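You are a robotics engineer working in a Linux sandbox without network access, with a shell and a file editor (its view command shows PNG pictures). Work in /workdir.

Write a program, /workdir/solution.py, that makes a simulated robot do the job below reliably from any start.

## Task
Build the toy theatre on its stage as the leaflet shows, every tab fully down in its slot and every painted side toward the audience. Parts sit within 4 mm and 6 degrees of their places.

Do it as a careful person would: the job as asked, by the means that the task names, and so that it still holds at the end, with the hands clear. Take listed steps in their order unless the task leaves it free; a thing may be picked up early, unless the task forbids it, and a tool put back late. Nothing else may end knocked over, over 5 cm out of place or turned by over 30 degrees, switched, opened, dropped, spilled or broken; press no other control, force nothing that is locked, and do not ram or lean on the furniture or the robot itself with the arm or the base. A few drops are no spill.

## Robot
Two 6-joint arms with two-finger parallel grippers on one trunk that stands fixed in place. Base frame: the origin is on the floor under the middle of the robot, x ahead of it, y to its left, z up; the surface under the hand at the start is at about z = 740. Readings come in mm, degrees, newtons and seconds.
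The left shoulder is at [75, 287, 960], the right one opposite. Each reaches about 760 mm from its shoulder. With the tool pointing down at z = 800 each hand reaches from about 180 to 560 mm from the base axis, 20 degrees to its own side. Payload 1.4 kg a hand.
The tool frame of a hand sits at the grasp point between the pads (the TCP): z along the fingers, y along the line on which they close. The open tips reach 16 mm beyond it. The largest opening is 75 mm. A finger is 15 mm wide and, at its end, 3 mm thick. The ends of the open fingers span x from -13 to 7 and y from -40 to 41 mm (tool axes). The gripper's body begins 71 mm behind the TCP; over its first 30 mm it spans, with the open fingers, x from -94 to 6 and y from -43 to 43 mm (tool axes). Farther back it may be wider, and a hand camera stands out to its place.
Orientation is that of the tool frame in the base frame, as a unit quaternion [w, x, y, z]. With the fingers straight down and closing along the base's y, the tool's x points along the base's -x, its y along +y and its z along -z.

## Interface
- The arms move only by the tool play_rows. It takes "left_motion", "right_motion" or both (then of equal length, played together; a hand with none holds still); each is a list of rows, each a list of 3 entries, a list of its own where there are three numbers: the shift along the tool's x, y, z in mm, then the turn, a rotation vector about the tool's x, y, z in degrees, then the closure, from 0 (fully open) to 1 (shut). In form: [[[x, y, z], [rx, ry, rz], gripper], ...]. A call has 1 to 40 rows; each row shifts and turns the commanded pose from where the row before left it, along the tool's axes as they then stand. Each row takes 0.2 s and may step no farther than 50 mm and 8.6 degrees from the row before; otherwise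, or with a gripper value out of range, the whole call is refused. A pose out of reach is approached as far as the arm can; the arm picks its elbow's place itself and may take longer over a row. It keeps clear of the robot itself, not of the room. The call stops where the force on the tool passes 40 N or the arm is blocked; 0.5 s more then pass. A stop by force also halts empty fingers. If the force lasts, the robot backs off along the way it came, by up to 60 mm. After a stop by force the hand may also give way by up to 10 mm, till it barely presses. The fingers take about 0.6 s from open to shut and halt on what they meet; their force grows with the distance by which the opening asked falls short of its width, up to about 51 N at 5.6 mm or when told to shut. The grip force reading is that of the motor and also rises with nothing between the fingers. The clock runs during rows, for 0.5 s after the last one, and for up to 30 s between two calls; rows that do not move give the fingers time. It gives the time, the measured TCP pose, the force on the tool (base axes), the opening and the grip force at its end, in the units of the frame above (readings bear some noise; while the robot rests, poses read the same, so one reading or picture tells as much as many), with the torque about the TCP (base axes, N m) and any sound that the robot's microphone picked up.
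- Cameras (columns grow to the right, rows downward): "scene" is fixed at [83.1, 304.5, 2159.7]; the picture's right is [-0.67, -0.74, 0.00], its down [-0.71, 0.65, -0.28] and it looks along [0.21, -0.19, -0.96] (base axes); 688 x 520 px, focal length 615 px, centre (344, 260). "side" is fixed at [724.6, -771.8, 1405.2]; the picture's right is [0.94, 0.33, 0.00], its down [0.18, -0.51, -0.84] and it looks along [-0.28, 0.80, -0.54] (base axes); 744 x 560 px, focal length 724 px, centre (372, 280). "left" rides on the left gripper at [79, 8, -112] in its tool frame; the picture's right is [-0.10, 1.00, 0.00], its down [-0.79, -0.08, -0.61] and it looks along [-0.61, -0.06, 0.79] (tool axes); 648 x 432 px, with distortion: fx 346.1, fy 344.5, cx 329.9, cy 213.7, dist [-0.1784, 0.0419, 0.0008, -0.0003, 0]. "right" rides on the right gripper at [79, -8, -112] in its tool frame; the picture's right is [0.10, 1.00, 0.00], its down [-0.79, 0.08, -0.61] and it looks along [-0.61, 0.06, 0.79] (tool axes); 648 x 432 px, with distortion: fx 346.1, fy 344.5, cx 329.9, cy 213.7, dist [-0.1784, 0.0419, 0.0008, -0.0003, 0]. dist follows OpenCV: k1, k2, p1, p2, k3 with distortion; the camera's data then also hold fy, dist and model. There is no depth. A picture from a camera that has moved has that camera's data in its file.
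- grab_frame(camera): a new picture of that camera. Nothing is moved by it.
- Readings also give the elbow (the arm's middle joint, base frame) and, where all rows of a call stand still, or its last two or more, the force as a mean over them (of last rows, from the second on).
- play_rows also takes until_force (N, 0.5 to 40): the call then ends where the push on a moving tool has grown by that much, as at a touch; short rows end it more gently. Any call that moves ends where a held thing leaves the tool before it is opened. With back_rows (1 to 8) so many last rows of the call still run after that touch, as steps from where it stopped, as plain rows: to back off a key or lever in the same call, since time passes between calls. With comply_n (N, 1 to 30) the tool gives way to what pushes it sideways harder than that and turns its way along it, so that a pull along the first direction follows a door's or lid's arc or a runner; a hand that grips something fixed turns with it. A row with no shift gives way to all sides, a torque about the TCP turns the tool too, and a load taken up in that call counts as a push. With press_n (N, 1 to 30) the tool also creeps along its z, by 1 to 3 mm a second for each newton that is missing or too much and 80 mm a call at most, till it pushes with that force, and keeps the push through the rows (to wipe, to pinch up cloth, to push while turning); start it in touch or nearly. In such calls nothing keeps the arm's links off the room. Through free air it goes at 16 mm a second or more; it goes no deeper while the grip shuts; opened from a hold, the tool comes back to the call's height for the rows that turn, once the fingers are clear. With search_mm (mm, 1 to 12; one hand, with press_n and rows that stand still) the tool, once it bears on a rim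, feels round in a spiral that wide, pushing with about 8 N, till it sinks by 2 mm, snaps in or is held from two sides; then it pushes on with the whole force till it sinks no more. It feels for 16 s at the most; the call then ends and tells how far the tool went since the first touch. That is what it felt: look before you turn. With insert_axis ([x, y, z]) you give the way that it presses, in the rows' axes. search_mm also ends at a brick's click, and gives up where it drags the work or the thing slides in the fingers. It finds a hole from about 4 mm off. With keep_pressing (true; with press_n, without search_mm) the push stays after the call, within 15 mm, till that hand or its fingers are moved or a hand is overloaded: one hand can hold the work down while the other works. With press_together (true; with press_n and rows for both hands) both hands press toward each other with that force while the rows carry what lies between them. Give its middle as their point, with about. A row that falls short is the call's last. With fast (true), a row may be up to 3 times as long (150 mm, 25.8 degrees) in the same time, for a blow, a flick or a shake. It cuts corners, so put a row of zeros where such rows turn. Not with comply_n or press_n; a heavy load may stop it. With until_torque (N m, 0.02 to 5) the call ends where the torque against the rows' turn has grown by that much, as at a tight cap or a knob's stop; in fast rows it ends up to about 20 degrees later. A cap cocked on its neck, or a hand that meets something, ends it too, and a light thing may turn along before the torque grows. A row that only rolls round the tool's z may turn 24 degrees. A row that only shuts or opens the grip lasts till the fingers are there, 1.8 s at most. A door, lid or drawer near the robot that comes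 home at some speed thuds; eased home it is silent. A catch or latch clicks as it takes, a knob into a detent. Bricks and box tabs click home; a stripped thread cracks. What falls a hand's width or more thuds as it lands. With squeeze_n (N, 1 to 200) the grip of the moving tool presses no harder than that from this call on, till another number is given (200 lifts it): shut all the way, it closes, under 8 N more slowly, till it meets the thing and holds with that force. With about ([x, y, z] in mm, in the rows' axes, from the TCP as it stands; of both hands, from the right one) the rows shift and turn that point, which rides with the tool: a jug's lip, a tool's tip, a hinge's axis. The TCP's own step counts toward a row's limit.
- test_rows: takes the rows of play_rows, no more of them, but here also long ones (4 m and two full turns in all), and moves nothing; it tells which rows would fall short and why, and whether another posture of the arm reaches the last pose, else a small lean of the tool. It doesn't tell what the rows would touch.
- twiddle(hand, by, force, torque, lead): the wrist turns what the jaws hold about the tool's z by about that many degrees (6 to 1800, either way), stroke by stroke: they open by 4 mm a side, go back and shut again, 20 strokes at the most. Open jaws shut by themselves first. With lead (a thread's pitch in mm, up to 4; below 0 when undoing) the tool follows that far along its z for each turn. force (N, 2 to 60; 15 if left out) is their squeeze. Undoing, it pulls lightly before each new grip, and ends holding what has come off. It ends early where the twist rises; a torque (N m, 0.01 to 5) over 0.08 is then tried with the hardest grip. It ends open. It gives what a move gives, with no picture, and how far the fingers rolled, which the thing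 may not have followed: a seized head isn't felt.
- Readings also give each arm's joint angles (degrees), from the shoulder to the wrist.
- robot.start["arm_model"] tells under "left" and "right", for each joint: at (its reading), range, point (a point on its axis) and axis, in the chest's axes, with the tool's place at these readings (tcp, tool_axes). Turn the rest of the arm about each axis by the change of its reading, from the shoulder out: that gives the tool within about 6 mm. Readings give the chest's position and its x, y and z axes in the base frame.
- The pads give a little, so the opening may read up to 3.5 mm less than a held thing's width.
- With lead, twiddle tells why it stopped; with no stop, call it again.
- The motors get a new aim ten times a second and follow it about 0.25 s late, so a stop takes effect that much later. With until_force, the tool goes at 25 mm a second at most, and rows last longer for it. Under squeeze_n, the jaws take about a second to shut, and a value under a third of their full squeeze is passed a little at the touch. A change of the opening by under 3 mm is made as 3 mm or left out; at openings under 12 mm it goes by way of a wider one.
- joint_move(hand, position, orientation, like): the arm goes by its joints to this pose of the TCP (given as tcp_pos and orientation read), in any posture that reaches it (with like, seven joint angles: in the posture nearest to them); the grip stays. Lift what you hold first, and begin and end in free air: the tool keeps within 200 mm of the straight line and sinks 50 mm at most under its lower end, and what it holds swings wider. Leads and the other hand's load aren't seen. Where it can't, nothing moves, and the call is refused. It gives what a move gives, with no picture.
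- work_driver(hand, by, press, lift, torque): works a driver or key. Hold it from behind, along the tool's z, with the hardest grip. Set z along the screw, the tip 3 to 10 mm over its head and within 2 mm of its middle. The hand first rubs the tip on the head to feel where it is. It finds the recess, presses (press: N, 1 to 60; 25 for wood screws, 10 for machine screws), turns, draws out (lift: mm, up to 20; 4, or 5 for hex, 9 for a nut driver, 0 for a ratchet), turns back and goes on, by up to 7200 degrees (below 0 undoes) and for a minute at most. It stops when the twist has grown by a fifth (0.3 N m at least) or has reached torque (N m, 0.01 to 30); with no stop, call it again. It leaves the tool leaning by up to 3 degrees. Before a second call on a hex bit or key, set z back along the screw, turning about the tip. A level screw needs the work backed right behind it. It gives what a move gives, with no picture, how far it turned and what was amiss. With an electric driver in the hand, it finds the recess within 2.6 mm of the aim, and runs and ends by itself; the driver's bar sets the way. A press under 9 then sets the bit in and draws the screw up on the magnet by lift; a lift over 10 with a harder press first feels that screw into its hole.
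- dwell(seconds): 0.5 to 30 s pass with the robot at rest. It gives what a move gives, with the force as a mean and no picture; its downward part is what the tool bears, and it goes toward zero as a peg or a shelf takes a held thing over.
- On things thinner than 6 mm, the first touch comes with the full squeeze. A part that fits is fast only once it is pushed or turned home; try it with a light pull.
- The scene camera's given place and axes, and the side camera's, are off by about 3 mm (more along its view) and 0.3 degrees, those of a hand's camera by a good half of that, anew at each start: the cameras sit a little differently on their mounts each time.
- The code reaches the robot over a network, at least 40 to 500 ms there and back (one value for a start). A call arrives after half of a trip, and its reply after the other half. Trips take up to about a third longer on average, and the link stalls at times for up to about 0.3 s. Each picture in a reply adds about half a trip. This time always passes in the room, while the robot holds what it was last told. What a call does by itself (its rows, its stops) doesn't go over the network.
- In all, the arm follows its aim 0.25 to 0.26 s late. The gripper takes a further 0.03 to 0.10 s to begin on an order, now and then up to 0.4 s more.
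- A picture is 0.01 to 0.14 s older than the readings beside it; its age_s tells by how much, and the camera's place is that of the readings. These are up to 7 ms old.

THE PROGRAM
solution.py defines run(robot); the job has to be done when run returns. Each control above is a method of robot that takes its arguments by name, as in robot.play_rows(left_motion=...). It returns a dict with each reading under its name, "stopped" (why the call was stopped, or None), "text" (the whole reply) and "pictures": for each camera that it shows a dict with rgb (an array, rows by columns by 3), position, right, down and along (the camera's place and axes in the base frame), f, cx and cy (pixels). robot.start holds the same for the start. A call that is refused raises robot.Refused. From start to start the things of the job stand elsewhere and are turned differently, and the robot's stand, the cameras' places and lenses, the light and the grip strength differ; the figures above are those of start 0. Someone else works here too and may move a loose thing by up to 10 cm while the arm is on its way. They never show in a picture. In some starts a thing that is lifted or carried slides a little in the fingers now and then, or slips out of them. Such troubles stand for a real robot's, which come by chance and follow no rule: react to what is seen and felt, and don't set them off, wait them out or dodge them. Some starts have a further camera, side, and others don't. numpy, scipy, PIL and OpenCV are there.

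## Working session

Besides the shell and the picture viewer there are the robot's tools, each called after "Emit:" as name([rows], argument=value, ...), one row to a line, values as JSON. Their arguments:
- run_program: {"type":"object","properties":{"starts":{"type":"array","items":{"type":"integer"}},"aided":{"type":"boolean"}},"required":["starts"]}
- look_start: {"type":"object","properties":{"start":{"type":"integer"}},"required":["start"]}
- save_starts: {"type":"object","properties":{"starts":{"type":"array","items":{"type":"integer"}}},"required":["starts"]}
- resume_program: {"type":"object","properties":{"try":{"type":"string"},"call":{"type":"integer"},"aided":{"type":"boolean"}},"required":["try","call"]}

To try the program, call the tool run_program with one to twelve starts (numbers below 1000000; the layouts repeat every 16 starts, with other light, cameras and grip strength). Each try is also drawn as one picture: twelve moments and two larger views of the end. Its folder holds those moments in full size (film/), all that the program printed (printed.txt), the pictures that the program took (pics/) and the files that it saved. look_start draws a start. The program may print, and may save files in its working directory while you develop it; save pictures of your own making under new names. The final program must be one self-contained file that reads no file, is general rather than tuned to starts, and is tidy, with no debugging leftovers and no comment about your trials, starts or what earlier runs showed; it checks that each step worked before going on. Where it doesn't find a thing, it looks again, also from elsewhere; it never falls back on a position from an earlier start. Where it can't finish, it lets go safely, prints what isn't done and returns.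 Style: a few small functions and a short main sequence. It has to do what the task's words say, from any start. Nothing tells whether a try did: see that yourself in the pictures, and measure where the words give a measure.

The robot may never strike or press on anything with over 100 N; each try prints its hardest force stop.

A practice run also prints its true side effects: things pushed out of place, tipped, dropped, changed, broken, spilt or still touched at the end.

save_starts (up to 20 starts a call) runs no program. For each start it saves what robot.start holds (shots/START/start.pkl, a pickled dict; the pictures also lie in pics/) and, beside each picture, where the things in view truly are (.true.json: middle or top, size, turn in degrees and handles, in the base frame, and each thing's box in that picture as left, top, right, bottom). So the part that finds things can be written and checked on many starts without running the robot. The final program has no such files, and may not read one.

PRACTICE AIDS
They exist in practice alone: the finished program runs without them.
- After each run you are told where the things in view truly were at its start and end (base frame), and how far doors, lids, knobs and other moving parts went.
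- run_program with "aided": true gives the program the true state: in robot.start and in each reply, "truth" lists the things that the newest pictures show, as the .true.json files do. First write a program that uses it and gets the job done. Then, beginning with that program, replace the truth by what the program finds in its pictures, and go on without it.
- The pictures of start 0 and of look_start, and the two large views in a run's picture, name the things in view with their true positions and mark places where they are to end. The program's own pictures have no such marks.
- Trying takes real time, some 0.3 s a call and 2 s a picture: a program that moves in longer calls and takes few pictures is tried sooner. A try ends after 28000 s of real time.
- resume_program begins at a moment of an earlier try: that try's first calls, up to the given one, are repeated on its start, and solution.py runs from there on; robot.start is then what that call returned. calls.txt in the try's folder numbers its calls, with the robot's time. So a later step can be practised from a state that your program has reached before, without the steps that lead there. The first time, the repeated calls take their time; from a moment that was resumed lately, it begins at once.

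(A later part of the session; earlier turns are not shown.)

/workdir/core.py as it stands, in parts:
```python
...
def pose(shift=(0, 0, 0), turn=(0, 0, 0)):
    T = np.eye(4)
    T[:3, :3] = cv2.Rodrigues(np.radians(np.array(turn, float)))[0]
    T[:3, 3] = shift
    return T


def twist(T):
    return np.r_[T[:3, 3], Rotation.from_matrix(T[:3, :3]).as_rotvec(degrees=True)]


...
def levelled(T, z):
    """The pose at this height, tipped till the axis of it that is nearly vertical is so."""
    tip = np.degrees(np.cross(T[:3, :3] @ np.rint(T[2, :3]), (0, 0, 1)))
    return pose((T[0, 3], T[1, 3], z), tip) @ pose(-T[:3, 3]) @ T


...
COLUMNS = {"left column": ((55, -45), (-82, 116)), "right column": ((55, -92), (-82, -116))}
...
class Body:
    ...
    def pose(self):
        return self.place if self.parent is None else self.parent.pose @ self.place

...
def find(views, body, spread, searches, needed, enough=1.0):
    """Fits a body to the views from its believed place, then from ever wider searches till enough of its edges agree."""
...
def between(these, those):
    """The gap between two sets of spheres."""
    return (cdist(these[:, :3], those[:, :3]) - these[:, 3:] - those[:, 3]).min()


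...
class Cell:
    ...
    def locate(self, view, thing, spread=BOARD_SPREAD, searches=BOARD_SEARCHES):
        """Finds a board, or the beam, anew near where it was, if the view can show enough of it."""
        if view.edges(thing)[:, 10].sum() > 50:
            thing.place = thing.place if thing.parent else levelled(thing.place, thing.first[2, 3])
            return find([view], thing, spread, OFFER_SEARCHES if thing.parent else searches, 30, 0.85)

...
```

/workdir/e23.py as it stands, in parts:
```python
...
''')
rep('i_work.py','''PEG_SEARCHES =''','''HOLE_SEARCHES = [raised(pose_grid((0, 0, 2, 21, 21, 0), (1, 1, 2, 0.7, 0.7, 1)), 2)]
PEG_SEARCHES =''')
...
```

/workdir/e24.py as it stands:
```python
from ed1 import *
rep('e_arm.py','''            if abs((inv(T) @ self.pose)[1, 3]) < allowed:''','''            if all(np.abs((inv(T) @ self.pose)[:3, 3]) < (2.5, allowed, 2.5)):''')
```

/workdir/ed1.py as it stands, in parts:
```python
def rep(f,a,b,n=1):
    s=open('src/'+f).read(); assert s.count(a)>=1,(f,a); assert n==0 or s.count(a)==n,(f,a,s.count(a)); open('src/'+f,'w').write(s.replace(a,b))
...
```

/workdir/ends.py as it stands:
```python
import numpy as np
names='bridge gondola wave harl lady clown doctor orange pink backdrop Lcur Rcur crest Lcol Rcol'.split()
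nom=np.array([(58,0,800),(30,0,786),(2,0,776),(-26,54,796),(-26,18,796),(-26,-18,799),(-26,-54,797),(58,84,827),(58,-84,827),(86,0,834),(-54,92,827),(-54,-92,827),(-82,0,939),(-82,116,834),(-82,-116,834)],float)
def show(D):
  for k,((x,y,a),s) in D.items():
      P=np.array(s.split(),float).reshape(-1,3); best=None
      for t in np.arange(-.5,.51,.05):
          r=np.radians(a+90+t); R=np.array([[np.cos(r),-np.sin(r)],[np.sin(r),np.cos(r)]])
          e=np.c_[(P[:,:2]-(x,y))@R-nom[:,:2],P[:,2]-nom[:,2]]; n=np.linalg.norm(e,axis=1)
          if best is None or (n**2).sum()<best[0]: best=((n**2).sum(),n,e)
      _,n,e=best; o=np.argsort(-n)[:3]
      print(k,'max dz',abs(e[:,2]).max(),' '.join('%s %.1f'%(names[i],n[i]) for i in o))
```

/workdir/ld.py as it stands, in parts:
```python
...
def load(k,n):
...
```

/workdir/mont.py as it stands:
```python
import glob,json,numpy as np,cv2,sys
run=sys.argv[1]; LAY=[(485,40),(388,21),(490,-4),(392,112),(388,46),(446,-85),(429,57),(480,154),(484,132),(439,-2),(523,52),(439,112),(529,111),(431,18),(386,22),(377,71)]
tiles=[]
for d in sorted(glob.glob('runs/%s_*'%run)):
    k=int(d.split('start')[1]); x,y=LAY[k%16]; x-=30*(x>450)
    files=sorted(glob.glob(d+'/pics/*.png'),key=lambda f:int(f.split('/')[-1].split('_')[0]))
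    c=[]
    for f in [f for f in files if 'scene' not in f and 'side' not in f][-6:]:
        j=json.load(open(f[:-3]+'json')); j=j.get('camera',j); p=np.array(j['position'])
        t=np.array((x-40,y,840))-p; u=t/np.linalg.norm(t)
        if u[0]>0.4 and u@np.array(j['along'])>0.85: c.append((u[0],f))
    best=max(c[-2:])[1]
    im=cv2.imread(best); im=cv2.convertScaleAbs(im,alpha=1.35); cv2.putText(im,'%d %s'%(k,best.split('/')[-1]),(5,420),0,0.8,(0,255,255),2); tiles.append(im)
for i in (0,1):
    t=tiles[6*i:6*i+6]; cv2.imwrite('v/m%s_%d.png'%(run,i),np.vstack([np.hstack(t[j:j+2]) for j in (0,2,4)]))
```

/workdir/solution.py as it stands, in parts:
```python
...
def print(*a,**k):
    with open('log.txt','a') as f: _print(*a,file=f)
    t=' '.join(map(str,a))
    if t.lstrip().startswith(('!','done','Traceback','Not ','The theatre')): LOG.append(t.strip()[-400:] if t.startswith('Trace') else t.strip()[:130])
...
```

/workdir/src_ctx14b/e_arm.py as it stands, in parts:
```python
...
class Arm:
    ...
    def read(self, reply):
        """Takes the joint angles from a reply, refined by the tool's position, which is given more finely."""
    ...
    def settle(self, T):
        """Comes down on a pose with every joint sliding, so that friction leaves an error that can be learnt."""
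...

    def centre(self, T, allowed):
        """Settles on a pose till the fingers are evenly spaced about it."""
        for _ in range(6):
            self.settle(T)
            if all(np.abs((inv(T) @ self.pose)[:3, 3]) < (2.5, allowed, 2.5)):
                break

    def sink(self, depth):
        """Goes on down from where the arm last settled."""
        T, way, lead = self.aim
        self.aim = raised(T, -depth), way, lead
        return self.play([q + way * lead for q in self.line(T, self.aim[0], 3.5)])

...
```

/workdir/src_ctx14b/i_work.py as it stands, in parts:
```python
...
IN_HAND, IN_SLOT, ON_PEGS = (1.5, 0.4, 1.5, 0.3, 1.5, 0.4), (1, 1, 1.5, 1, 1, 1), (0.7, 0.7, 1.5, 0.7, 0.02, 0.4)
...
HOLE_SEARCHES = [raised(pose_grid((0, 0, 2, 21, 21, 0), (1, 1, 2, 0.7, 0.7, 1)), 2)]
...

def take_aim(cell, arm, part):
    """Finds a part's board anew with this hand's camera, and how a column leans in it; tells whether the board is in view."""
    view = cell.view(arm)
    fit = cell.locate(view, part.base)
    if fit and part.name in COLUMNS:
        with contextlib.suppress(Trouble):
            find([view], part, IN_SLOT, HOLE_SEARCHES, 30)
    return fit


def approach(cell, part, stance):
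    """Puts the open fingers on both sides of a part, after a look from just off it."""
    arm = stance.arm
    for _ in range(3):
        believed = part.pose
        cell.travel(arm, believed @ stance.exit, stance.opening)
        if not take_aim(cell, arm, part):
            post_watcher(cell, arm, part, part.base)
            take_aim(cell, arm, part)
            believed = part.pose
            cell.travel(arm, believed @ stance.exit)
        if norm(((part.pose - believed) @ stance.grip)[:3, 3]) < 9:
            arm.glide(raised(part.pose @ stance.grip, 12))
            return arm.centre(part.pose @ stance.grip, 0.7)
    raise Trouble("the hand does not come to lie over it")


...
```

```bash
cd /workdir; cat > e25.py <<'E'
from ed1 import *
between('e_arm.py','    def centre(','    def sink(','''    def centre(self, T, allowed):
        """Settles on a pose till the fingers are evenly spaced about it, or something holds them up."""
        for again in range(6):
            self.settle(T)
            held_up = again and self.pose[2, 3] > T[2, 3] + 2.5
            if held_up or all(np.abs((inv(T) @ self.pose)[:3, 3]) < (2.5, allowed, 2.5)):
                break

''')
between('i_work.py','def take_aim(','def approach(','''def note_lean(view, column):
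    """Finds whether a column is jammed askew in its hole; one view cannot tell a slight lean from none."""
    upright = levelled(column.place, 0)
    with contextlib.suppress(Trouble):
        find([view], column, IN_SLOT, HOLE_SEARCHES, 30)
    if norm(twist(column.place)[3:5]) < 7:
        column.place = upright


def take_aim(cell, arm, part):
    """Finds a part's board anew with this hand's camera; tells whether it is in view."""
    view = cell.view(arm)
    fit = cell.locate(view, part.base)
    if fit and part.name in COLUMNS:
        note_lean(view, part)
    return fit


''')
rep('i_work.py','after a look from just off it."""','after a look from just off it, or else from farther back."""')
E
python3 e25.py; ./build.sh; python3 unused.py; cp core.py solution.py; cp core.py tidy_052.py; python3 -m pyflakes solution.py 2>/dev/null; cat > t117.py <<'E'
from ld import *
for d in sorted(glob.glob('runs/051_*')):
    s=int(d.split('start')[1]); L=open(d+'/log.txt').read().split('\n')
    for i,l in enumerate(L):
        m=re.match(r'     fit v(\d+) (left col|right co)',l)
        if m and 'rack' in L[i-1]:
            cell,v=load((51,s),int(m[1])); part=cell.kit.parts[m[2].split()[0]+' column']
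            cell.locate(v,part.base); note_lean(v,part); print(s,l.strip(),twist(part.place).round(1))
E
python3 t117.py
```

```text
140
216 fit v138 left col n195 0.83 mv[-0.1  0.2  0.4  0.6  0.9  0.2] [ 55. -45.   0.   0.   0.   0.]
216 fit v145 right co n109 0.71 mv[ 0.9  0.8 -2.3 -0.2  0.5  0.3] [ 55. -92.   0.   0.   0.   0.]
216 fit v146 right co n108 0.62 mv[ 0.5  0.4 -0.8 -0.1  0.4  0.1] [ 55.9 -91.2   0.   -0.    0.    0.3]
218 fit v124 left col n156 0.67 mv[ 0.1 -0.1  0.1 -0.   0.6  0. ] [ 55. -45.   0.   0.   0.   0.]
218 fit v131 right co n116 0.72 mv[ 0.9  0.9 -1.4 -0.   0.4  0.4] [ 55. -92.   0.   0.   0.   0.]
219 fit v121 left col n180 0.76 mv[-0.5  0.3 -0.1  2.2  3.8  0.4] [ 55. -45.   0.   0.   0.   0.]
219 fit v130 right co n104 0.66 mv[ 0.8  0.8 -1.8 -0.   0.3  0.2] [ 55. -92.   0.   0.   0.   0.]
219 fit v131 right co n99 0.64 mv[ 0.7  0.6 -0.6  0.1 -0.1  0.2] [ 55.8 -91.2   0.   -0.    0.    0.2]
220 fit v121 left col n171 0.80 mv[ 1.1 -0.6  0.9  0.8  1.3  0.2] [ 55. -45.   0.   0.   0.   0.]
220 fit v128 right co n95 0.61 mv[ 1.1  1.  -2.1 -0.2  0.3  0.2] [ 55. -92.   0.   0.   0.   0.]
220 fit v129 right co n117 0.66 mv[ 1.   1.   1.5  0.7 -0.8  0.3] [ 56.1 -91.    0.   -0.    0.    0.2]
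222 fit v130 left col n77 0.63 mv[ 0.6  0.1 -0.9 -0.3 -0.1 -0.2] [ 55. -45.   0.   0.   0.   0.]
222 fit v139 right co n123 0.61 mv[ 0.7  0.5 -2.  -0.3  0.4  0.1] [ 55. -92.   0.   0.   0.   0.]
224 fit v133 left col n127 0.64 mv[-0.4  0.   0.4  0.1  0.4 -0.2] [ 55. -45.   0.   0.   0.   0.]
224 fit v144 right co n92 0.58 mv[ 0.7  0.5 -1.5 -0.2  0.5  0.2] [ 55. -92.   0.   0.   0.   0.]
226 fit v139 left col n61 0.61 mv[ 0.7 -0.1 -0.7 -0.3  0.4 -0.3] [ 55. -45.   0.   0.   0.   0.]
226 fit v146 right co n114 0.65 mv[ 1.   1.2 -1.5  0.   0.3  0.3] [ 55. -92.   0.   0.   0.   0.]
228 fit v105 left col n72 0.61 mv[ 0.4 -0.1 -0.5 -0.3  0.  -0.4] [ 55. -45.   0.   0.   0.   0.]
228 fit v116 right co n123 0.64 mv[ 0.1  0.1  0.4  0.1 -0.1  0.1] [ 55. -92.   0.   0.   0.   0.]
229 fit v119 left col n77 0.65 mv[ 1.3  0.3  0.2 -0.3 -1.4 -0.3] [ 55. -45.   0.   0.   0.   0.]
229 fit v128 right co n95 0.56 mv[ 0.8  0.7 -1.9 -0.5  0.4 -0.2] [ 55. -92.   0.   0.   0.   0.]
231 fit v132 left col n159 0.74 mv[-0.1 -0.1  0.   1.3  3.6 -0.4] [ 55. -45.   0.   0.   0.   0.]
231 fit v135 left col n146 0.68 mv[ 0.6 -0.3 -0.7  0.6 -0.   0.5] [ 54.9 -45.1   0.    0.    0.   -0.4]
231 fit v142 right co n102 0.66 mv[ 1.3  1.   0.2  0.3 -0.6  0.2] [ 55. -92.   0.   0.   0.   0.]
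234 fit v123 left col n148 0.61 mv[-0.2 -0.1  0.1  0.   0.7 -0. ] [ 55. -45.   0.   0.   0.   0.]
234 fit v132 right co n94 0.62 mv[ 0.8  0.9 -1.7 -0.2  0.4  0.1] [ 55. -92.   0.   0.   0.   0.]
236 fit v127 left col n102 0.76 mv[ 0.9  0.3 -1.3 -0.2  0.5 -0.3] [ 55. -45.   0.   0.   0.   0.]
236 fit v143 right co n103 0.62 mv[ 0.9  0.6 -1.7 -0.3  0.5  0. ] [ 55. -92.   0.   0.   0.   0.]
```

Emit:
run_program(starts=[240,241,242,243,245,246,247,249,250,252,253,255])

```text
start 240: the program ran to its end; ended at 2973 s after 954 calls; force stops 0; side effects: none; picture: runs/052_start240/film.png
truly, at the start (base frame, mm): toy stage middle [485.0, 40.0, 760.0], turned -90.0 degrees; cream bridge middle [460.0, 372.0, 795.0], turned -90.0 degrees; black gondola middle [405.0, 270.0, 781.0], turned -90.0 degrees; teal wave strip middle [350.0, 364.0, 771.0], turned -90.0 degrees; red harlequin figure middle [405.0, -270.0, 791.0], turned -90.0 degrees; pink lady figure middle [405.0, -326.0, 791.0], turned -90.0 degrees; white clown figure middle [405.0, -158.0, 794.0], turned -90.0 degrees; black doctor figure middle [405.0, -215.0, 792.0], turned -90.0 degrees; orange house middle [515.0, 252.0, 822.0], turned -90.0 degrees; pink house middle [515.0, 342.0, 822.0], turned -90.0 degrees; blue backdrop middle [572.0, 322.0, 829.0], turned -90.0 degrees; left red curtain middle [570.0, -172.0, 822.0], turned -90.0 degrees; right red curtain middle [570.0, -252.0, 822.0], turned -90.0 degrees; gold mask crest middle [350.0, -242.0, 784.0], turned -90.0 degrees; striped column middle [515.0, -287.0, 829.0], turned -90.0 degrees; striped column middle [515.0, -334.0, 829.0], turned -90.0 degrees
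truly, at the end (base frame, mm): toy stage middle [456.0, 38.0, 760.0], turned -91.0 degrees; cream bridge middle [514.0, 37.0, 800.0], turned -91.0 degrees; black gondola middle [486.0, 37.0, 786.0], turned -91.0 degrees; teal wave strip middle [458.0, 37.0, 776.0], turned -91.0 degrees; red harlequin figure middle [431.0, 92.0, 796.0], turned -91.0 degrees; pink lady figure middle [430.0, 56.0, 796.0], turned -91.0 degrees; white clown figure middle [430.0, 19.0, 799.0], turned -91.0 degrees; black doctor figure middle [429.0, -17.0, 797.0], turned -91.0 degrees; orange house middle [515.0, 121.0, 827.0], turned -91.0 degrees; pink house middle [517.0, -47.0, 827.0], turned -91.0 degrees; blue backdrop middle [540.0, 37.0, 834.0], turned -91.0 degrees; left red curtain middle [403.0, 130.0, 827.0], turned -91.0 degrees; right red curtain middle [398.0, -53.0, 827.0], turned -91.0 degrees; gold mask crest middle [375.0, 38.0, 939.0], turned -91.0 degrees; striped column middle [375.0, 155.0, 834.0], turned -90.0 degrees; striped column middle [373.0, -77.0, 834.0], turned -93.0 degrees
The theatre is built.

start 241: the program ran to its end; ended at 1774 s after 542 calls; force stops 0; side effects: none; picture: runs/052_start241/film.png
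truly, at the start (base frame, mm): toy stage middle [388.0, 21.0, 760.0], turned -91.0 degrees; cream bridge middle [371.0, 354.0, 795.0], turned -91.0 degrees; black gondola middle [314.0, 253.0, 781.0], turned -91.0 degrees; teal wave strip middle [261.0, 348.0, 771.0], turned -91.0 degrees; red harlequin figure middle [300.0, -287.0, 791.0], turned -91.0 degrees; pink lady figure middle [298.0, -343.0, 791.0], turned -91.0 degrees; white clown figure middle [302.0, -175.0, 794.0], turned -91.0 degrees; black doctor figure middle [301.0, -231.0, 792.0], turned -91.0 degrees; orange house middle [423.0, 232.0, 822.0], turned -91.0 degrees; pink house middle [425.0, 322.0, 822.0], turned -91.0 degrees; blue backdrop middle [482.0, 301.0, 829.0], turned -91.0 degrees; left red curtain middle [467.0, -193.0, 822.0], turned -91.0 degrees; right red curtain middle [465.0, -273.0, 822.0], turned -91.0 degrees; gold mask crest middle [245.0, -257.0, 784.0], turned -91.0 degrees; striped column middle [409.0, -307.0, 829.0], turned -91.0 degrees; striped column middle [408.0, -354.0, 829.0], turned -91.0 degrees
truly, at the end (base frame, mm): toy stage middle [388.0, 21.0, 760.0], turned -92.0 degrees; cream bridge middle [446.0, 20.0, 800.0], turned -91.0 degrees; black gondola middle [418.0, 20.0, 786.0], turned -91.0 degrees; teal wave strip middle [390.0, 21.0, 776.0], turned -91.0 degrees; red harlequin figure middle [363.0, 76.0, 796.0], turned -91.0 degrees; pink lady figure middle [362.0, 40.0, 796.0], turned -92.0 degrees; white clown figure middle [361.0, 3.0, 799.0], turned -92.0 degrees; black doctor figure middle [360.0, -33.0, 797.0], turned -91.0 degrees; orange house middle [448.0, 103.0, 827.0], turned -92.0 degrees; pink house middle [443.0, -64.0, 827.0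], turned -92.0 degrees; blue backdrop middle [472.0, 19.0, 834.0], turned -92.0 degrees; left red curtain middle [336.0, 115.0, 827.0], turned -91.0 degrees; right red curtain middle [333.0, -69.0, 827.0], turned -92.0 degrees; gold mask crest middle [306.0, 23.0, 939.0], turned -91.0 degrees; striped column middle [309.0, 140.0, 834.0], turned -91.0 degrees; striped column middle [302.0, -92.0, 834.0], turned -91.0 degrees
The theatre is built.

start 242: the program ran to its end; ended at 3001 s after 913 calls; force stops 0; side effects: none; picture: runs/052_start242/film.png
truly, at the start (base frame, mm): toy stage middle [490.0, -4.0, 760.0], turned -90.0 degrees; cream bridge middle [466.0, 328.0, 795.0], turned -90.0 degrees; black gondola middle [411.0, 225.0, 781.0], turned -90.0 degrees; teal wave strip middle [356.0, 320.0, 771.0], turned -90.0 degrees; red harlequin figure middle [410.0, -314.0, 791.0], turned -90.0 degrees; pink lady figure middle [409.0, -370.0, 791.0], turned -90.0 degrees; white clown figure middle [410.0, -203.0, 794.0], turned -90.0 degrees; black doctor figure middle [410.0, -259.0, 792.0], turned -90.0 degrees; orange house middle [521.0, 208.0, 822.0], turned -90.0 degrees; pink house middle [521.0, 298.0, 822.0], turned -90.0 degrees; blue backdrop middle [577.0, 278.0, 829.0], turned -90.0 degrees; left red curtain middle [575.0, -216.0, 822.0], turned -90.0 degrees; right red curtain middle [575.0, -296.0, 822.0], turned -90.0 degrees; gold mask crest middle [355.0, -286.0, 784.0], turned -90.0 degrees; striped column middle [519.0, -331.0, 829.0], turned -90.0 degrees; striped column middle [519.0, -378.0, 829.0], turned -90.0 degrees
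truly, at the end (base frame, mm): toy stage middle [459.0, -7.0, 760.0], turned -90.0 degrees; cream bridge middle [517.0, -6.0, 800.0], turned -90.0 degrees; black gondola middle [489.0, -7.0, 786.0], turned -90.0 degrees; teal wave strip middle [461.0, -7.0, 776.0], turned -90.0 degrees; red harlequin figure middle [433.0, 47.0, 796.0], turned -89.0 degrees; pink lady figure middle [433.0, 11.0, 796.0], turned -90.0 degrees; white clown figure middle [433.0, -25.0, 799.0], turned -90.0 degrees; black doctor figure middle [433.0, -61.0, 797.0], turned -90.0 degrees; orange house middle [516.0, 78.0, 827.0], turned -90.0 degrees; pink house middle [517.0, -90.0, 827.0], turned -90.0 degrees; blue backdrop middle [545.0, -6.0, 834.0], turned -90.0 degrees; left red curtain middle [404.0, 85.0, 827.0], turned -90.0 degrees; right red curtain middle [402.0, -99.0, 827.0], turned -90.0 degrees; gold mask crest middle [376.0, -7.0, 939.0], turned -90.0 degrees; striped column middle [376.0, 109.0, 834.0], turned -89.0 degrees; striped column middle [378.0, -123.0, 834.0], turned -93.0 degrees
set_part backdrop: the hand does not come to lie over it
The theatre is built.

start 243: the program ran to its end; ended at 1873 s after 539 calls; force stops 0; side effects: none; picture: runs/052_start243/film.png
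truly, at the start (base frame, mm): toy stage middle [392.0, 112.0, 760.0], turned -89.0 degrees; cream bridge middle [363.0, 444.0, 795.0], turned -89.0 degrees; black gondola middle [309.0, 341.0, 781.0], turned -89.0 degrees; teal wave strip middle [254.0, 435.0, 771.0], turned -89.0 degrees; red harlequin figure middle [315.0, -199.0, 791.0], turned -89.0 degrees; pink lady figure middle [315.0, -255.0, 791.0], turned -89.0 degrees; white clown figure middle [314.0, -87.0, 794.0], turned -89.0 degrees; black doctor figure middle [314.0, -143.0, 792.0], turned -89.0 degrees; orange house middle [420.0, 325.0, 822.0], turned -89.0 degrees; pink house middle [419.0, 415.0, 822.0], turned -89.0 degrees; blue backdrop middle [476.0, 395.0, 829.0], turned -89.0 degrees; left red curtain middle [479.0, -99.0, 822.0], turned -89.0 degrees; right red curtain middle [479.0, -179.0, 822.0], turned -89.0 degrees; gold mask crest middle [259.0, -171.0, 784.0], turned -89.0 degrees; striped column middle [425.0, -214.0, 829.0], turned -89.0 degrees; striped column middle [425.0, -261.0, 829.0], turned -89.0 degrees
truly, at the end (base frame, mm): toy stage middle [392.0, 112.0, 760.0], turned -89.0 degrees; cream bridge middle [450.0, 113.0, 800.0], turned -89.0 degrees; black gondola middle [422.0, 112.0, 786.0], turned -89.0 degrees; teal wave strip middle [394.0, 112.0, 776.0], turned -89.0 degrees; red harlequin figure middle [365.0, 166.0, 796.0], turned -89.0 degrees; pink lady figure middle [366.0, 130.0, 796.0], turned -89.0 degrees; white clown figure middle [366.0, 94.0, 799.0], turned -89.0 degrees; black doctor figure middle [366.0, 57.0, 797.0], turned -89.0 degrees; orange house middle [449.0, 197.0, 827.0], turned -89.0 degrees; pink house middle [447.0, 29.0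, 827.0], turned -89.0 degrees; blue backdrop middle [478.0, 113.0, 834.0], turned -90.0 degrees; left red curtain middle [337.0, 204.0, 827.0], turned -90.0 degrees; right red curtain middle [339.0, 20.0, 827.0], turned -90.0 degrees; gold mask crest middle [310.0, 111.0, 939.0], turned -89.0 degrees; striped column middle [309.0, 227.0, 834.0], turned -90.0 degrees; striped column middle [311.0, -5.0, 834.0], turned -90.0 degrees
The theatre is built.

start 245: the program ran to its end; ended at 1868 s after 582 calls; force stops 0; side effects: none; picture: runs/052_start245/film.png
truly, at the start (base frame, mm): toy stage middle [446.0, -84.0, 760.0], turned -90.0 degrees; cream bridge middle [421.0, 248.0, 795.0], turned -90.0 degrees; black gondola middle [366.0, 145.0, 781.0], turned -90.0 degrees; teal wave strip middle [311.0, 239.0, 771.0], turned -90.0 degrees; red harlequin figure middle [366.0, -395.0, 791.0], turned -90.0 degrees; pink lady figure middle [366.0, -451.0, 791.0], turned -90.0 degrees; white clown figure middle [366.0, -283.0, 794.0], turned -90.0 degrees; black doctor figure middle [366.0, -339.0, 792.0], turned -90.0 degrees; orange house middle [476.0, 127.0, 822.0], turned -90.0 degrees; pink house middle [476.0, 218.0, 822.0], turned -90.0 degrees; blue backdrop middle [533.0, 197.0, 829.0], turned -90.0 degrees; left red curtain middle [531.0, -297.0, 822.0], turned -90.0 degrees; right red curtain middle [531.0, -376.0, 822.0], turned -90.0 degrees; gold mask crest middle [311.0, -366.0, 784.0], turned -90.0 degrees; striped column middle [476.0, -412.0, 829.0], turned -90.0 degrees; striped column middle [476.0, -459.0, 829.0], turned -90.0 degrees
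truly, at the end (base frame, mm): toy stage middle [446.0, -85.0, 760.0], turned -90.0 degrees; cream bridge middle [504.0, -85.0, 800.0], turned -90.0 degrees; black gondola middle [476.0, -85.0, 786.0], turned -90.0 degrees; teal wave strip middle [448.0, -85.0, 776.0], turned -90.0 degrees; red harlequin figure middle [420.0, -30.0, 796.0], turned -90.0 degrees; pink lady figure middle [420.0, -67.0, 796.0], turned -90.0 degrees; white clown figure middle [420.0, -103.0, 799.0], turned -90.0 degrees; black doctor figure middle [420.0, -139.0, 797.0], turned -90.0 degrees; orange house middle [508.0, -1.0, 827.0], turned -90.0 degrees; pink house middle [507.0, -169.0, 827.0], turned -90.0 degrees; blue backdrop middle [532.0, -85.0, 834.0], turned -90.0 degrees; left red curtain middle [392.0, 8.0, 827.0], turned -90.0 degrees; right red curtain middle [392.0, -176.0, 827.0], turned -91.0 degrees; gold mask crest middle [364.0, -84.0, 939.0], turned -90.0 degrees; striped column middle [364.0, 32.0, 834.0], turned -89.0 degrees; striped column middle [364.0, -200.0, 834.0], turned -89.0 degrees
The theatre is built.

start 246: the program ran to its end; ended at 1875 s after 636 calls; force stops 0; side effects: none; picture: runs/052_start246/film.png
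truly, at the start (base frame, mm): toy stage middle [429.0, 57.0, 760.0], turned -90.0 degrees; cream bridge middle [406.0, 389.0, 795.0], turned -90.0 degrees; black gondola middle [351.0, 287.0, 781.0], turned -90.0 degrees; teal wave strip middle [296.0, 381.0, 771.0], turned -90.0 degrees; red harlequin figure middle [347.0, -253.0, 791.0], turned -90.0 degrees; pink lady figure middle [347.0, -309.0, 791.0], turned -90.0 degrees; white clown figure middle [348.0, -141.0, 794.0], turned -90.0 degrees; black doctor figure middle [348.0, -197.0, 792.0], turned -90.0 degrees; orange house middle [461.0, 269.0, 822.0], turned -90.0 degrees; pink house middle [461.0, 359.0, 822.0], turned -90.0 degrees; blue backdrop middle [518.0, 338.0, 829.0], turned -90.0 degrees; left red curtain middle [513.0, -156.0, 822.0], turned -90.0 degrees; right red curtain middle [512.0, -236.0, 822.0], turned -90.0 degrees; gold mask crest middle [292.0, -224.0, 784.0], turned -90.0 degrees; striped column middle [457.0, -270.0, 829.0], turned -90.0 degrees; striped column middle [457.0, -317.0, 829.0], turned -90.0 degrees
truly, at the end (base frame, mm): toy stage middle [429.0, 57.0, 760.0], turned -90.0 degrees; cream bridge middle [487.0, 56.0, 800.0], turned -90.0 degrees; black gondola middle [460.0, 56.0, 786.0], turned -90.0 degrees; teal wave strip middle [431.0, 56.0, 776.0], turned -91.0 degrees; red harlequin figure middle [404.0, 111.0, 796.0], turned -90.0 degrees; pink lady figure middle [403.0, 74.0, 796.0], turned -90.0 degrees; white clown figure middle [403.0, 38.0, 799.0], turned -90.0 degrees; black doctor figure middle [403.0, 2.0, 797.0], turned -90.0 degrees; orange house middle [488.0, 140.0, 827.0], turned -91.0 degrees; pink house middle [487.0, -27.0, 827.0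], turned -90.0 degrees; blue backdrop middle [515.0, 56.0, 834.0], turned -91.0 degrees; left red curtain middle [376.0, 149.0, 827.0], turned -90.0 degrees; right red curtain middle [375.0, -35.0, 827.0], turned -91.0 degrees; gold mask crest middle [348.0, 58.0, 939.0], turned -90.0 degrees; striped column middle [348.0, 173.0, 834.0], turned -90.0 degrees; striped column middle [347.0, -59.0, 834.0], turned -91.0 degrees
The theatre is built.

start 247: the program ran to its end; ended at 2526 s after 837 calls; force stops 0; side effects: none; picture: runs/052_start247/film.png
truly, at the start (base frame, mm): toy stage middle [480.0, 154.0, 760.0], turned -90.0 degrees; cream bridge middle [453.0, 486.0, 795.0], turned -90.0 degrees; black gondola middle [399.0, 383.0, 781.0], turned -90.0 degrees; teal wave strip middle [343.0, 477.0, 771.0], turned -90.0 degrees; red harlequin figure middle [402.0, -157.0, 791.0], turned -90.0 degrees; pink lady figure middle [403.0, -213.0, 791.0], turned -90.0 degrees; white clown figure middle [402.0, -45.0, 794.0], turned -90.0 degrees; black doctor figure middle [402.0, -101.0, 792.0], turned -90.0 degrees; orange house middle [509.0, 366.0, 822.0], turned -90.0 degrees; pink house middle [508.0, 456.0, 822.0], turned -90.0 degrees; blue backdrop middle [565.0, 436.0, 829.0], turned -90.0 degrees; left red curtain middle [567.0, -58.0, 822.0], turned -90.0 degrees; right red curtain middle [567.0, -138.0, 822.0], turned -90.0 degrees; gold mask crest middle [347.0, -129.0, 784.0], turned -90.0 degrees; striped column middle [512.0, -173.0, 829.0], turned -90.0 degrees; striped column middle [513.0, -220.0, 829.0], turned -90.0 degrees
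truly, at the end (base frame, mm): toy stage middle [452.0, 154.0, 760.0], turned -88.0 degrees; cream bridge middle [510.0, 156.0, 800.0], turned -88.0 degrees; black gondola middle [482.0, 155.0, 786.0], turned -88.0 degrees; teal wave strip middle [454.0, 154.0, 776.0], turned -88.0 degrees; red harlequin figure middle [425.0, 208.0, 796.0], turned -88.0 degrees; pink lady figure middle [426.0, 171.0, 796.0], turned -88.0 degrees; white clown figure middle [426.0, 135.0, 799.0], turned -88.0 degrees; black doctor figure middle [428.0, 99.0, 797.0], turned -89.0 degrees; orange house middle [508.0, 240.0, 827.0], turned -89.0 degrees; pink house middle [512.0, 72.0, 827.0], turned -89.0 degrees; blue backdrop middle [538.0, 157.0, 834.0], turned -88.0 degrees; left red curtain middle [396.0, 245.0, 827.0], turned -89.0 degrees; right red curtain middle [401.0, 61.0, 827.0], turned -88.0 degrees; gold mask crest middle [370.0, 152.0, 939.0], turned -89.0 degrees; striped column middle [367.0, 268.0, 834.0], turned -87.0 degrees; striped column middle [373.0, 36.0, 834.0], turned -89.0 degrees
The theatre is built.

start 249: the program ran to its end; ended at 2019 s after 676 calls; force stops 0; side effects: none; picture: runs/052_start249/film.png
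truly, at the start (base frame, mm): toy stage middle [439.0, -2.0, 760.0], turned -91.0 degrees; cream bridge middle [420.0, 330.0, 795.0], turned -91.0 degrees; black gondola middle [363.0, 229.0, 781.0], turned -91.0 degrees; teal wave strip middle [310.0, 324.0, 771.0], turned -91.0 degrees; red harlequin figure middle [354.0, -311.0, 791.0], turned -91.0 degrees; pink lady figure middle [354.0, -367.0, 791.0], turned -91.0 degrees; white clown figure middle [356.0, -199.0, 794.0], turned -91.0 degrees; black doctor figure middle [355.0, -255.0, 792.0], turned -91.0 degrees; orange house middle [473.0, 210.0, 822.0], turned -91.0 degrees; pink house middle [474.0, 300.0, 822.0], turned -91.0 degrees; blue backdrop middle [531.0, 279.0, 829.0], turned -91.0 degrees; left red curtain middle [521.0, -215.0, 822.0], turned -91.0 degrees; right red curtain middle [520.0, -295.0, 822.0], turned -91.0 degrees; gold mask crest middle [300.0, -282.0, 784.0], turned -91.0 degrees; striped column middle [464.0, -329.0, 829.0], turned -91.0 degrees; striped column middle [463.0, -376.0, 829.0], turned -91.0 degrees
truly, at the end (base frame, mm): toy stage middle [408.0, -1.0, 760.0], turned -93.0 degrees; cream bridge middle [466.0, -4.0, 800.0], turned -93.0 degrees; black gondola middle [437.0, -3.0, 786.0], turned -93.0 degrees; teal wave strip middle [409.0, -1.0, 776.0], turned -93.0 degrees; red harlequin figure middle [384.0, 54.0, 796.0], turned -93.0 degrees; pink lady figure middle [382.0, 18.0, 796.0], turned -93.0 degrees; white clown figure middle [381.0, -18.0, 799.0], turned -93.0 degrees; black doctor figure middle [379.0, -54.0, 797.0], turned -92.0 degrees; orange house middle [473.0, 80.0, 827.0], turned -93.0 degrees; pink house middle [462.0, -88.0, 827.0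], turned -93.0 degrees; blue backdrop middle [493.0, -5.0, 834.0], turned -93.0 degrees; left red curtain middle [358.0, 93.0, 827.0], turned -93.0 degrees; right red curtain middle [349.0, -91.0, 827.0], turned -93.0 degrees; gold mask crest middle [326.0, 4.0, 939.0], turned -92.0 degrees; striped column middle [331.0, 119.0, 834.0], turned -92.0 degrees; striped column middle [320.0, -113.0, 834.0], turned -93.0 degrees
The theatre is built.

start 250: the program ran to its end; ended at 2516 s after 936 calls; force stops 0; side effects: none; picture: runs/052_start250/film.png
truly, at the start (base frame, mm): toy stage middle [523.0, 52.0, 760.0], turned -90.0 degrees; cream bridge middle [496.0, 384.0, 795.0], turned -90.0 degrees; black gondola middle [442.0, 281.0, 781.0], turned -90.0 degrees; teal wave strip middle [386.0, 374.0, 771.0], turned -90.0 degrees; red harlequin figure middle [446.0, -259.0, 791.0], turned -90.0 degrees; white clown figure middle [445.0, -147.0, 794.0], turned -90.0 degrees; black doctor figure middle [445.0, -204.0, 792.0], turned -90.0 degrees; orange house middle [552.0, 264.0, 822.0], turned -90.0 degrees; pink house middle [551.0, 354.0, 822.0], turned -90.0 degrees; blue backdrop middle [608.0, 334.0, 829.0], turned -90.0 degrees; left red curtain middle [610.0, -160.0, 822.0], turned -90.0 degrees; right red curtain middle [611.0, -239.0, 822.0], turned -90.0 degrees; gold mask crest middle [391.0, -231.0, 784.0], turned -90.0 degrees; striped column middle [556.0, -275.0, 829.0], turned -90.0 degrees; striped column middle [556.0, -322.0, 829.0], turned -90.0 degrees; red arch beam middle [371.0, 50.0, 761.0], turned -90.0 degrees
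truly, at the end (base frame, mm): toy stage middle [501.0, 50.0, 760.0], turned -89.0 degrees; cream bridge middle [559.0, 52.0, 800.0], turned -89.0 degrees; black gondola middle [531.0, 50.0, 786.0], turned -89.0 degrees; teal wave strip middle [503.0, 50.0, 776.0], turned -89.0 degrees; red harlequin figure middle [474.0, 104.0, 796.0], turned -89.0 degrees; pink lady figure middle [474.0, 68.0, 796.0], turned -89.0 degrees; white clown figure middle [475.0, 31.0, 799.0], turned -89.0 degrees; black doctor figure middle [475.0, -4.0, 797.0], turned -89.0 degrees; orange house middle [557.0, 135.0, 827.0], turned -89.0 degrees; pink house middle [559.0, -33.0, 827.0], turned -89.0 degrees; blue backdrop middle [587.0, 52.0, 834.0], turned -89.0 degrees; left red curtain middle [446.0, 142.0, 827.0], turned -89.0 degrees; right red curtain middle [448.0, -42.0, 827.0], turned -89.0 degrees; gold mask crest middle [418.0, 49.0, 939.0], turned -89.0 degrees; striped column middle [417.0, 166.0, 834.0], turned -89.0 degrees; striped column middle [420.0, -66.0, 834.0], turned -88.0 degrees
set_beam beam: stopped in row 7 (left hand): the held thing left the tool; the commanded pose is now the measured one
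The theatre is built.

start 252: the program ran to its end; ended at 2603 s after 995 calls; force stops 0; side effects: none; picture: runs/052_start252/film.png
truly, at the start (base frame, mm): toy stage middle [529.0, 111.0, 760.0], turned -89.0 degrees; cream bridge middle [499.0, 443.0, 795.0], turned -89.0 degrees; black gondola middle [446.0, 339.0, 781.0], turned -89.0 degrees; teal wave strip middle [389.0, 433.0, 771.0], turned -89.0 degrees; red harlequin figure middle [455.0, -200.0, 791.0], turned -89.0 degrees; pink lady figure middle [456.0, -256.0, 791.0], turned -89.0 degrees; white clown figure middle [453.0, -89.0, 794.0], turned -89.0 degrees; black doctor figure middle [454.0, -145.0, 792.0], turned -89.0 degrees; orange house middle [556.0, 324.0, 822.0], turned -89.0 degrees; pink house middle [554.0, 414.0, 822.0], turned -89.0 degrees; blue backdrop middle [612.0, 395.0, 829.0], turned -89.0 degrees; left red curtain middle [618.0, -99.0, 822.0], turned -89.0 degrees; right red curtain middle [619.0, -179.0, 822.0], turned -89.0 degrees; gold mask crest middle [399.0, -173.0, 784.0], turned -89.0 degrees; striped column middle [565.0, -215.0, 829.0], turned -89.0 degrees; striped column middle [566.0, -262.0, 829.0], turned -89.0 degrees
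truly, at the end (base frame, mm): toy stage middle [506.0, 111.0, 760.0], turned -87.0 degrees; cream bridge middle [564.0, 114.0, 800.0], turned -87.0 degrees; black gondola middle [536.0, 112.0, 786.0], turned -87.0 degrees; teal wave strip middle [508.0, 111.0, 776.0], turned -87.0 degrees; red harlequin figure middle [477.0, 163.0, 796.0], turned -87.0 degrees; pink lady figure middle [479.0, 127.0, 796.0], turned -87.0 degrees; white clown figure middle [481.0, 91.0, 799.0], turned -87.0 degrees; black doctor figure middle [483.0, 55.0, 797.0], turned -87.0 degrees; orange house middle [559.0, 198.0, 827.0], turned -87.0 degrees; pink house middle [565.0, 30.0, 827.0], turned -87.0 degrees; blue backdrop middle [592.0, 116.0, 834.0], turned -87.0 degrees; left red curtain middle [447.0, 199.0, 827.0], turned -87.0 degrees; right red curtain middle [461.0, 16.0, 827.0], turned -87.0 degrees; gold mask crest middle [425.0, 106.0, 939.0], turned -87.0 degrees; striped column middle [417.0, 222.0, 834.0], turned -87.0 degrees; striped column middle [431.0, -10.0, 834.0], turned -86.0 degrees
The theatre is built.

start 253: the program ran to its end; ended at 1826 s after 558 calls; force stops 0; side effects: none; picture: runs/052_start253/film.png
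truly, at the start (base frame, mm): toy stage middle [431.0, 18.0, 760.0], turned -91.0 degrees; cream bridge middle [410.0, 351.0, 795.0], turned -91.0 degrees; black gondola middle [354.0, 249.0, 781.0], turned -91.0 degrees; teal wave strip middle [300.0, 344.0, 771.0], turned -91.0 degrees; red harlequin figure middle [346.0, -290.0, 791.0], turned -91.0 degrees; pink lady figure middle [345.0, -347.0, 791.0], turned -91.0 degrees; white clown figure middle [348.0, -179.0, 794.0], turned -91.0 degrees; black doctor figure middle [347.0, -235.0, 792.0], turned -91.0 degrees; orange house middle [464.0, 230.0, 822.0], turned -91.0 degrees; pink house middle [465.0, 320.0, 822.0], turned -91.0 degrees; blue backdrop middle [521.0, 299.0, 829.0], turned -91.0 degrees; left red curtain middle [513.0, -195.0, 822.0], turned -91.0 degrees; right red curtain middle [511.0, -274.0, 822.0], turned -91.0 degrees; gold mask crest middle [292.0, -262.0, 784.0], turned -91.0 degrees; striped column middle [456.0, -309.0, 829.0], turned -91.0 degrees; striped column middle [455.0, -356.0, 829.0], turned -91.0 degrees
truly, at the end (base frame, mm): toy stage middle [431.0, 19.0, 760.0], turned -91.0 degrees; cream bridge middle [489.0, 18.0, 800.0], turned -91.0 degrees; black gondola middle [461.0, 18.0, 786.0], turned -91.0 degrees; teal wave strip middle [432.0, 18.0, 776.0], turned -91.0 degrees; red harlequin figure middle [405.0, 73.0, 796.0], turned -91.0 degrees; pink lady figure middle [405.0, 36.0, 796.0], turned -91.0 degrees; white clown figure middle [405.0, 1.0, 799.0], turned -91.0 degrees; black doctor figure middle [404.0, -36.0, 797.0], turned -91.0 degrees; orange house middle [490.0, 101.0, 827.0], turned -91.0 degrees; pink house middle [487.0, -66.0, 827.0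], turned -91.0 degrees; blue backdrop middle [514.0, 17.0, 834.0], turned -91.0 degrees; left red curtain middle [378.0, 111.0, 827.0], turned -91.0 degrees; right red curtain middle [375.0, -72.0, 827.0], turned -91.0 degrees; gold mask crest middle [349.0, 20.0, 939.0], turned -91.0 degrees; striped column middle [350.0, 136.0, 834.0], turned -91.0 degrees; striped column middle [347.0, -96.0, 834.0], turned -91.0 degrees
The theatre is built.

start 255: the program ran to its end; ended at 1945 s after 573 calls; force stops 0; side effects: none; picture: runs/052_start255/film.png
truly, at the start (base frame, mm): toy stage middle [377.0, 71.0, 760.0], turned -89.0 degrees; cream bridge middle [345.0, 402.0, 795.0], turned -89.0 degrees; black gondola middle [292.0, 299.0, 781.0], turned -89.0 degrees; teal wave strip middle [236.0, 392.0, 771.0], turned -89.0 degrees; red harlequin figure middle [303.0, -241.0, 791.0], turned -89.0 degrees; pink lady figure middle [304.0, -297.0, 791.0], turned -89.0 degrees; white clown figure middle [301.0, -129.0, 794.0], turned -89.0 degrees; black doctor figure middle [302.0, -185.0, 792.0], turned -89.0 degrees; orange house middle [403.0, 283.0, 822.0], turned -89.0 degrees; pink house middle [401.0, 373.0, 822.0], turned -89.0 degrees; blue backdrop middle [458.0, 354.0, 829.0], turned -89.0 degrees; left red curtain middle [466.0, -140.0, 822.0], turned -89.0 degrees; right red curtain middle [468.0, -219.0, 822.0], turned -89.0 degrees; gold mask crest middle [247.0, -214.0, 784.0], turned -89.0 degrees; striped column middle [413.0, -256.0, 829.0], turned -89.0 degrees; striped column middle [414.0, -303.0, 829.0], turned -89.0 degrees
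truly, at the end (base frame, mm): toy stage middle [377.0, 71.0, 760.0], turned -89.0 degrees; cream bridge middle [435.0, 72.0, 800.0], turned -89.0 degrees; black gondola middle [407.0, 71.0, 786.0], turned -89.0 degrees; teal wave strip middle [379.0, 71.0, 776.0], turned -89.0 degrees; red harlequin figure middle [350.0, 124.0, 796.0], turned -89.0 degrees; pink lady figure middle [351.0, 88.0, 796.0], turned -89.0 degrees; white clown figure middle [352.0, 52.0, 799.0], turned -89.0 degrees; black doctor figure middle [352.0, 15.0, 797.0], turned -89.0 degrees; orange house middle [431.0, 156.0, 827.0], turned -89.0 degrees; pink house middle [433.0, -12.0, 827.0], turned -89.0 degrees; blue backdrop middle [465.0, 72.0, 834.0], turned -89.0 degrees; left red curtain middle [321.0, 162.0, 827.0], turned -89.0 degrees; right red curtain middle [325.0, -22.0, 827.0], turned -89.0 degrees; gold mask crest middle [295.0, 68.0, 939.0], turned -89.0 degrees; striped column middle [293.0, 185.0, 834.0], turned -89.0 degrees; striped column middle [297.0, -47.0, 834.0], turned -89.0 degrees
The theatre is built.
```

```bash
cd /workdir; cmp solution.py tidy_052.py && cmp solution.py runs/052_start240/solution.py && echo same; cp -r src src_ctx14c 2>/dev/null; cat > t118.py <<'E'
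from ends import *
show({240:((456,38,-91),"514 37 800 486 37 786 458 37 776 431 92 796 430 56 796 430 19 799 429 -17 797 515 121 827 517 -47 827 540 37 834 403 130 827 398 -53 827 375 38 939 375 155 834 373 -77 834"),
241:((388,21,-92),"446 20 800 418 20 786 390 21 776 363 76 796 362 40 796 361 3 799 360 -33 797 448 103 827 443 -64 827 472 19 834 336 115 827 333 -69 827 306 23 939 309 140 834 302 -92 834"),
242:((459,-7,-90),"517 -6 800 489 -7 786 461 -7 776 433 47 796 433 11 796 433 -25 799 433 -61 797 516 78 827 517 -90 827 545 -6 834 404 85 827 402 -99 827 376 -7 939 376 109 834 378 -123 834"),
243:((392,112,-89),"450 113 800 422 112 786 394 112 776 365 166 796 366 130 796 366 94 799 366 57 797 449 197 827 447 29 827 478 113 834 337 204 827 339 20 827 310 111 939 309 227 834 311 -5 834"),
245:((446,-85,-90),"504 -85 800 476 -85 786 448 -85 776 420 -30 796 420 -67 796 420 -103 799 420 -139 797 508 -1 827 507 -169 827 532 -85 834 392 8 827 392 -176 827 364 -84 939 364 32 834 364 -200 834"),
246:((429,57,-90),"487 56 800 460 56 786 431 56 776 404 111 796 403 74 796 403 38 799 403 2 797 488 140 827 487 -27 827 515 56 834 376 149 827 375 -35 827 348 58 939 348 173 834 347 -59 834"),
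247:((452,154,-88),"510 156 800 482 155 786 454 154 776 425 208 796 426 171 796 426 135 799 428 99 797 508 240 827 512 72 827 538 157 834 396 245 827 401 61 827 370 152 939 367 268 834 373 36 834"),
249:((408,-1,-93),"466 -4 800 437 -3 786 409 -1 776 384 54 796 382 18 796 381 -18 799 379 -54 797 473 80 827 462 -88 827 493 -5 834 358 93 827 349 -91 827 326 4 939 331 119 834 320 -113 834"),
250:((501,50,-89),"559 52 800 531 50 786 503 50 776 474 104 796 474 68 796 475 31 799 475 -4 797 557 135 827 559 -33 827 587 52 834 446 142 827 448 -42 827 418 49 939 417 166 834 420 -66 834"),
252:((506,111,-87),"564 114 800 536 112 786 508 111 776 477 163 796 479 127 796 481 91 799 483 55 797 559 198 827 565 30 827 592 116 834 447 199 827 461 16 827 425 106 939 417 222 834 431 -10 834"),
253:((431,19,-91),"489 18 800 461 18 786 432 18 776 405 73 796 405 36 796 405 1 799 404 -36 797 490 101 827 487 -66 827 514 17 834 378 111 827 375 -72 827 349 20 939 350 136 834 347 -96 834"),
255:((377,71,-89),"435 72 800 407 71 786 379 71 776 350 124 796 351 88 796 352 52 799 352 15 797 431 156 827 433 -12 827 465 72 834 321 162 827 325 -22 827 295 68 939 293 185 834 297 -47 834")})
E
python3 t118.py; python3 mont.py 052; ls -la v/m052*
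```

```text
same
240 max dz 0.0 pink 3.8 Rcur 3.2 backdrop 2.0
241 max dz 0.0 backdrop 2.0 Rcur 1.6 Rcol 1.2
242 max dz 0.0 Rcur 3.3 orange 1.1 crest 1.0
243 max dz 0.0 pink 3.8 doctor 0.9 harl 0.6
245 max dz 0.0 orange 3.6 pink 3.4 harl 0.9
246 max dz 0.0 gondola 1.3 doctor 1.2 crest 1.2
247 max dz 0.0 harl 0.8 backdrop 0.7 Rcur 0.7
249 max dz 0.0 orange 2.8 gondola 1.1 wave 1.0
250 max dz 0.0 bridge 1.3 Lcol 1.2 orange 1.1
252 max dz 0.0 pink 3.9 Rcur 3.4 crest 0.9
253 max dz 0.0 backdrop 3.1 lady 1.4 doctor 1.4
255 max dz 0.0 pink 3.7 orange 2.3 backdrop 2.1
-rw-r--r-- 1 agent agent 2633683 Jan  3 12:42 v/m052_0.png
-rw-r--r-- 1 agent agent 2640990 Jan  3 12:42 v/m052_1.png
```

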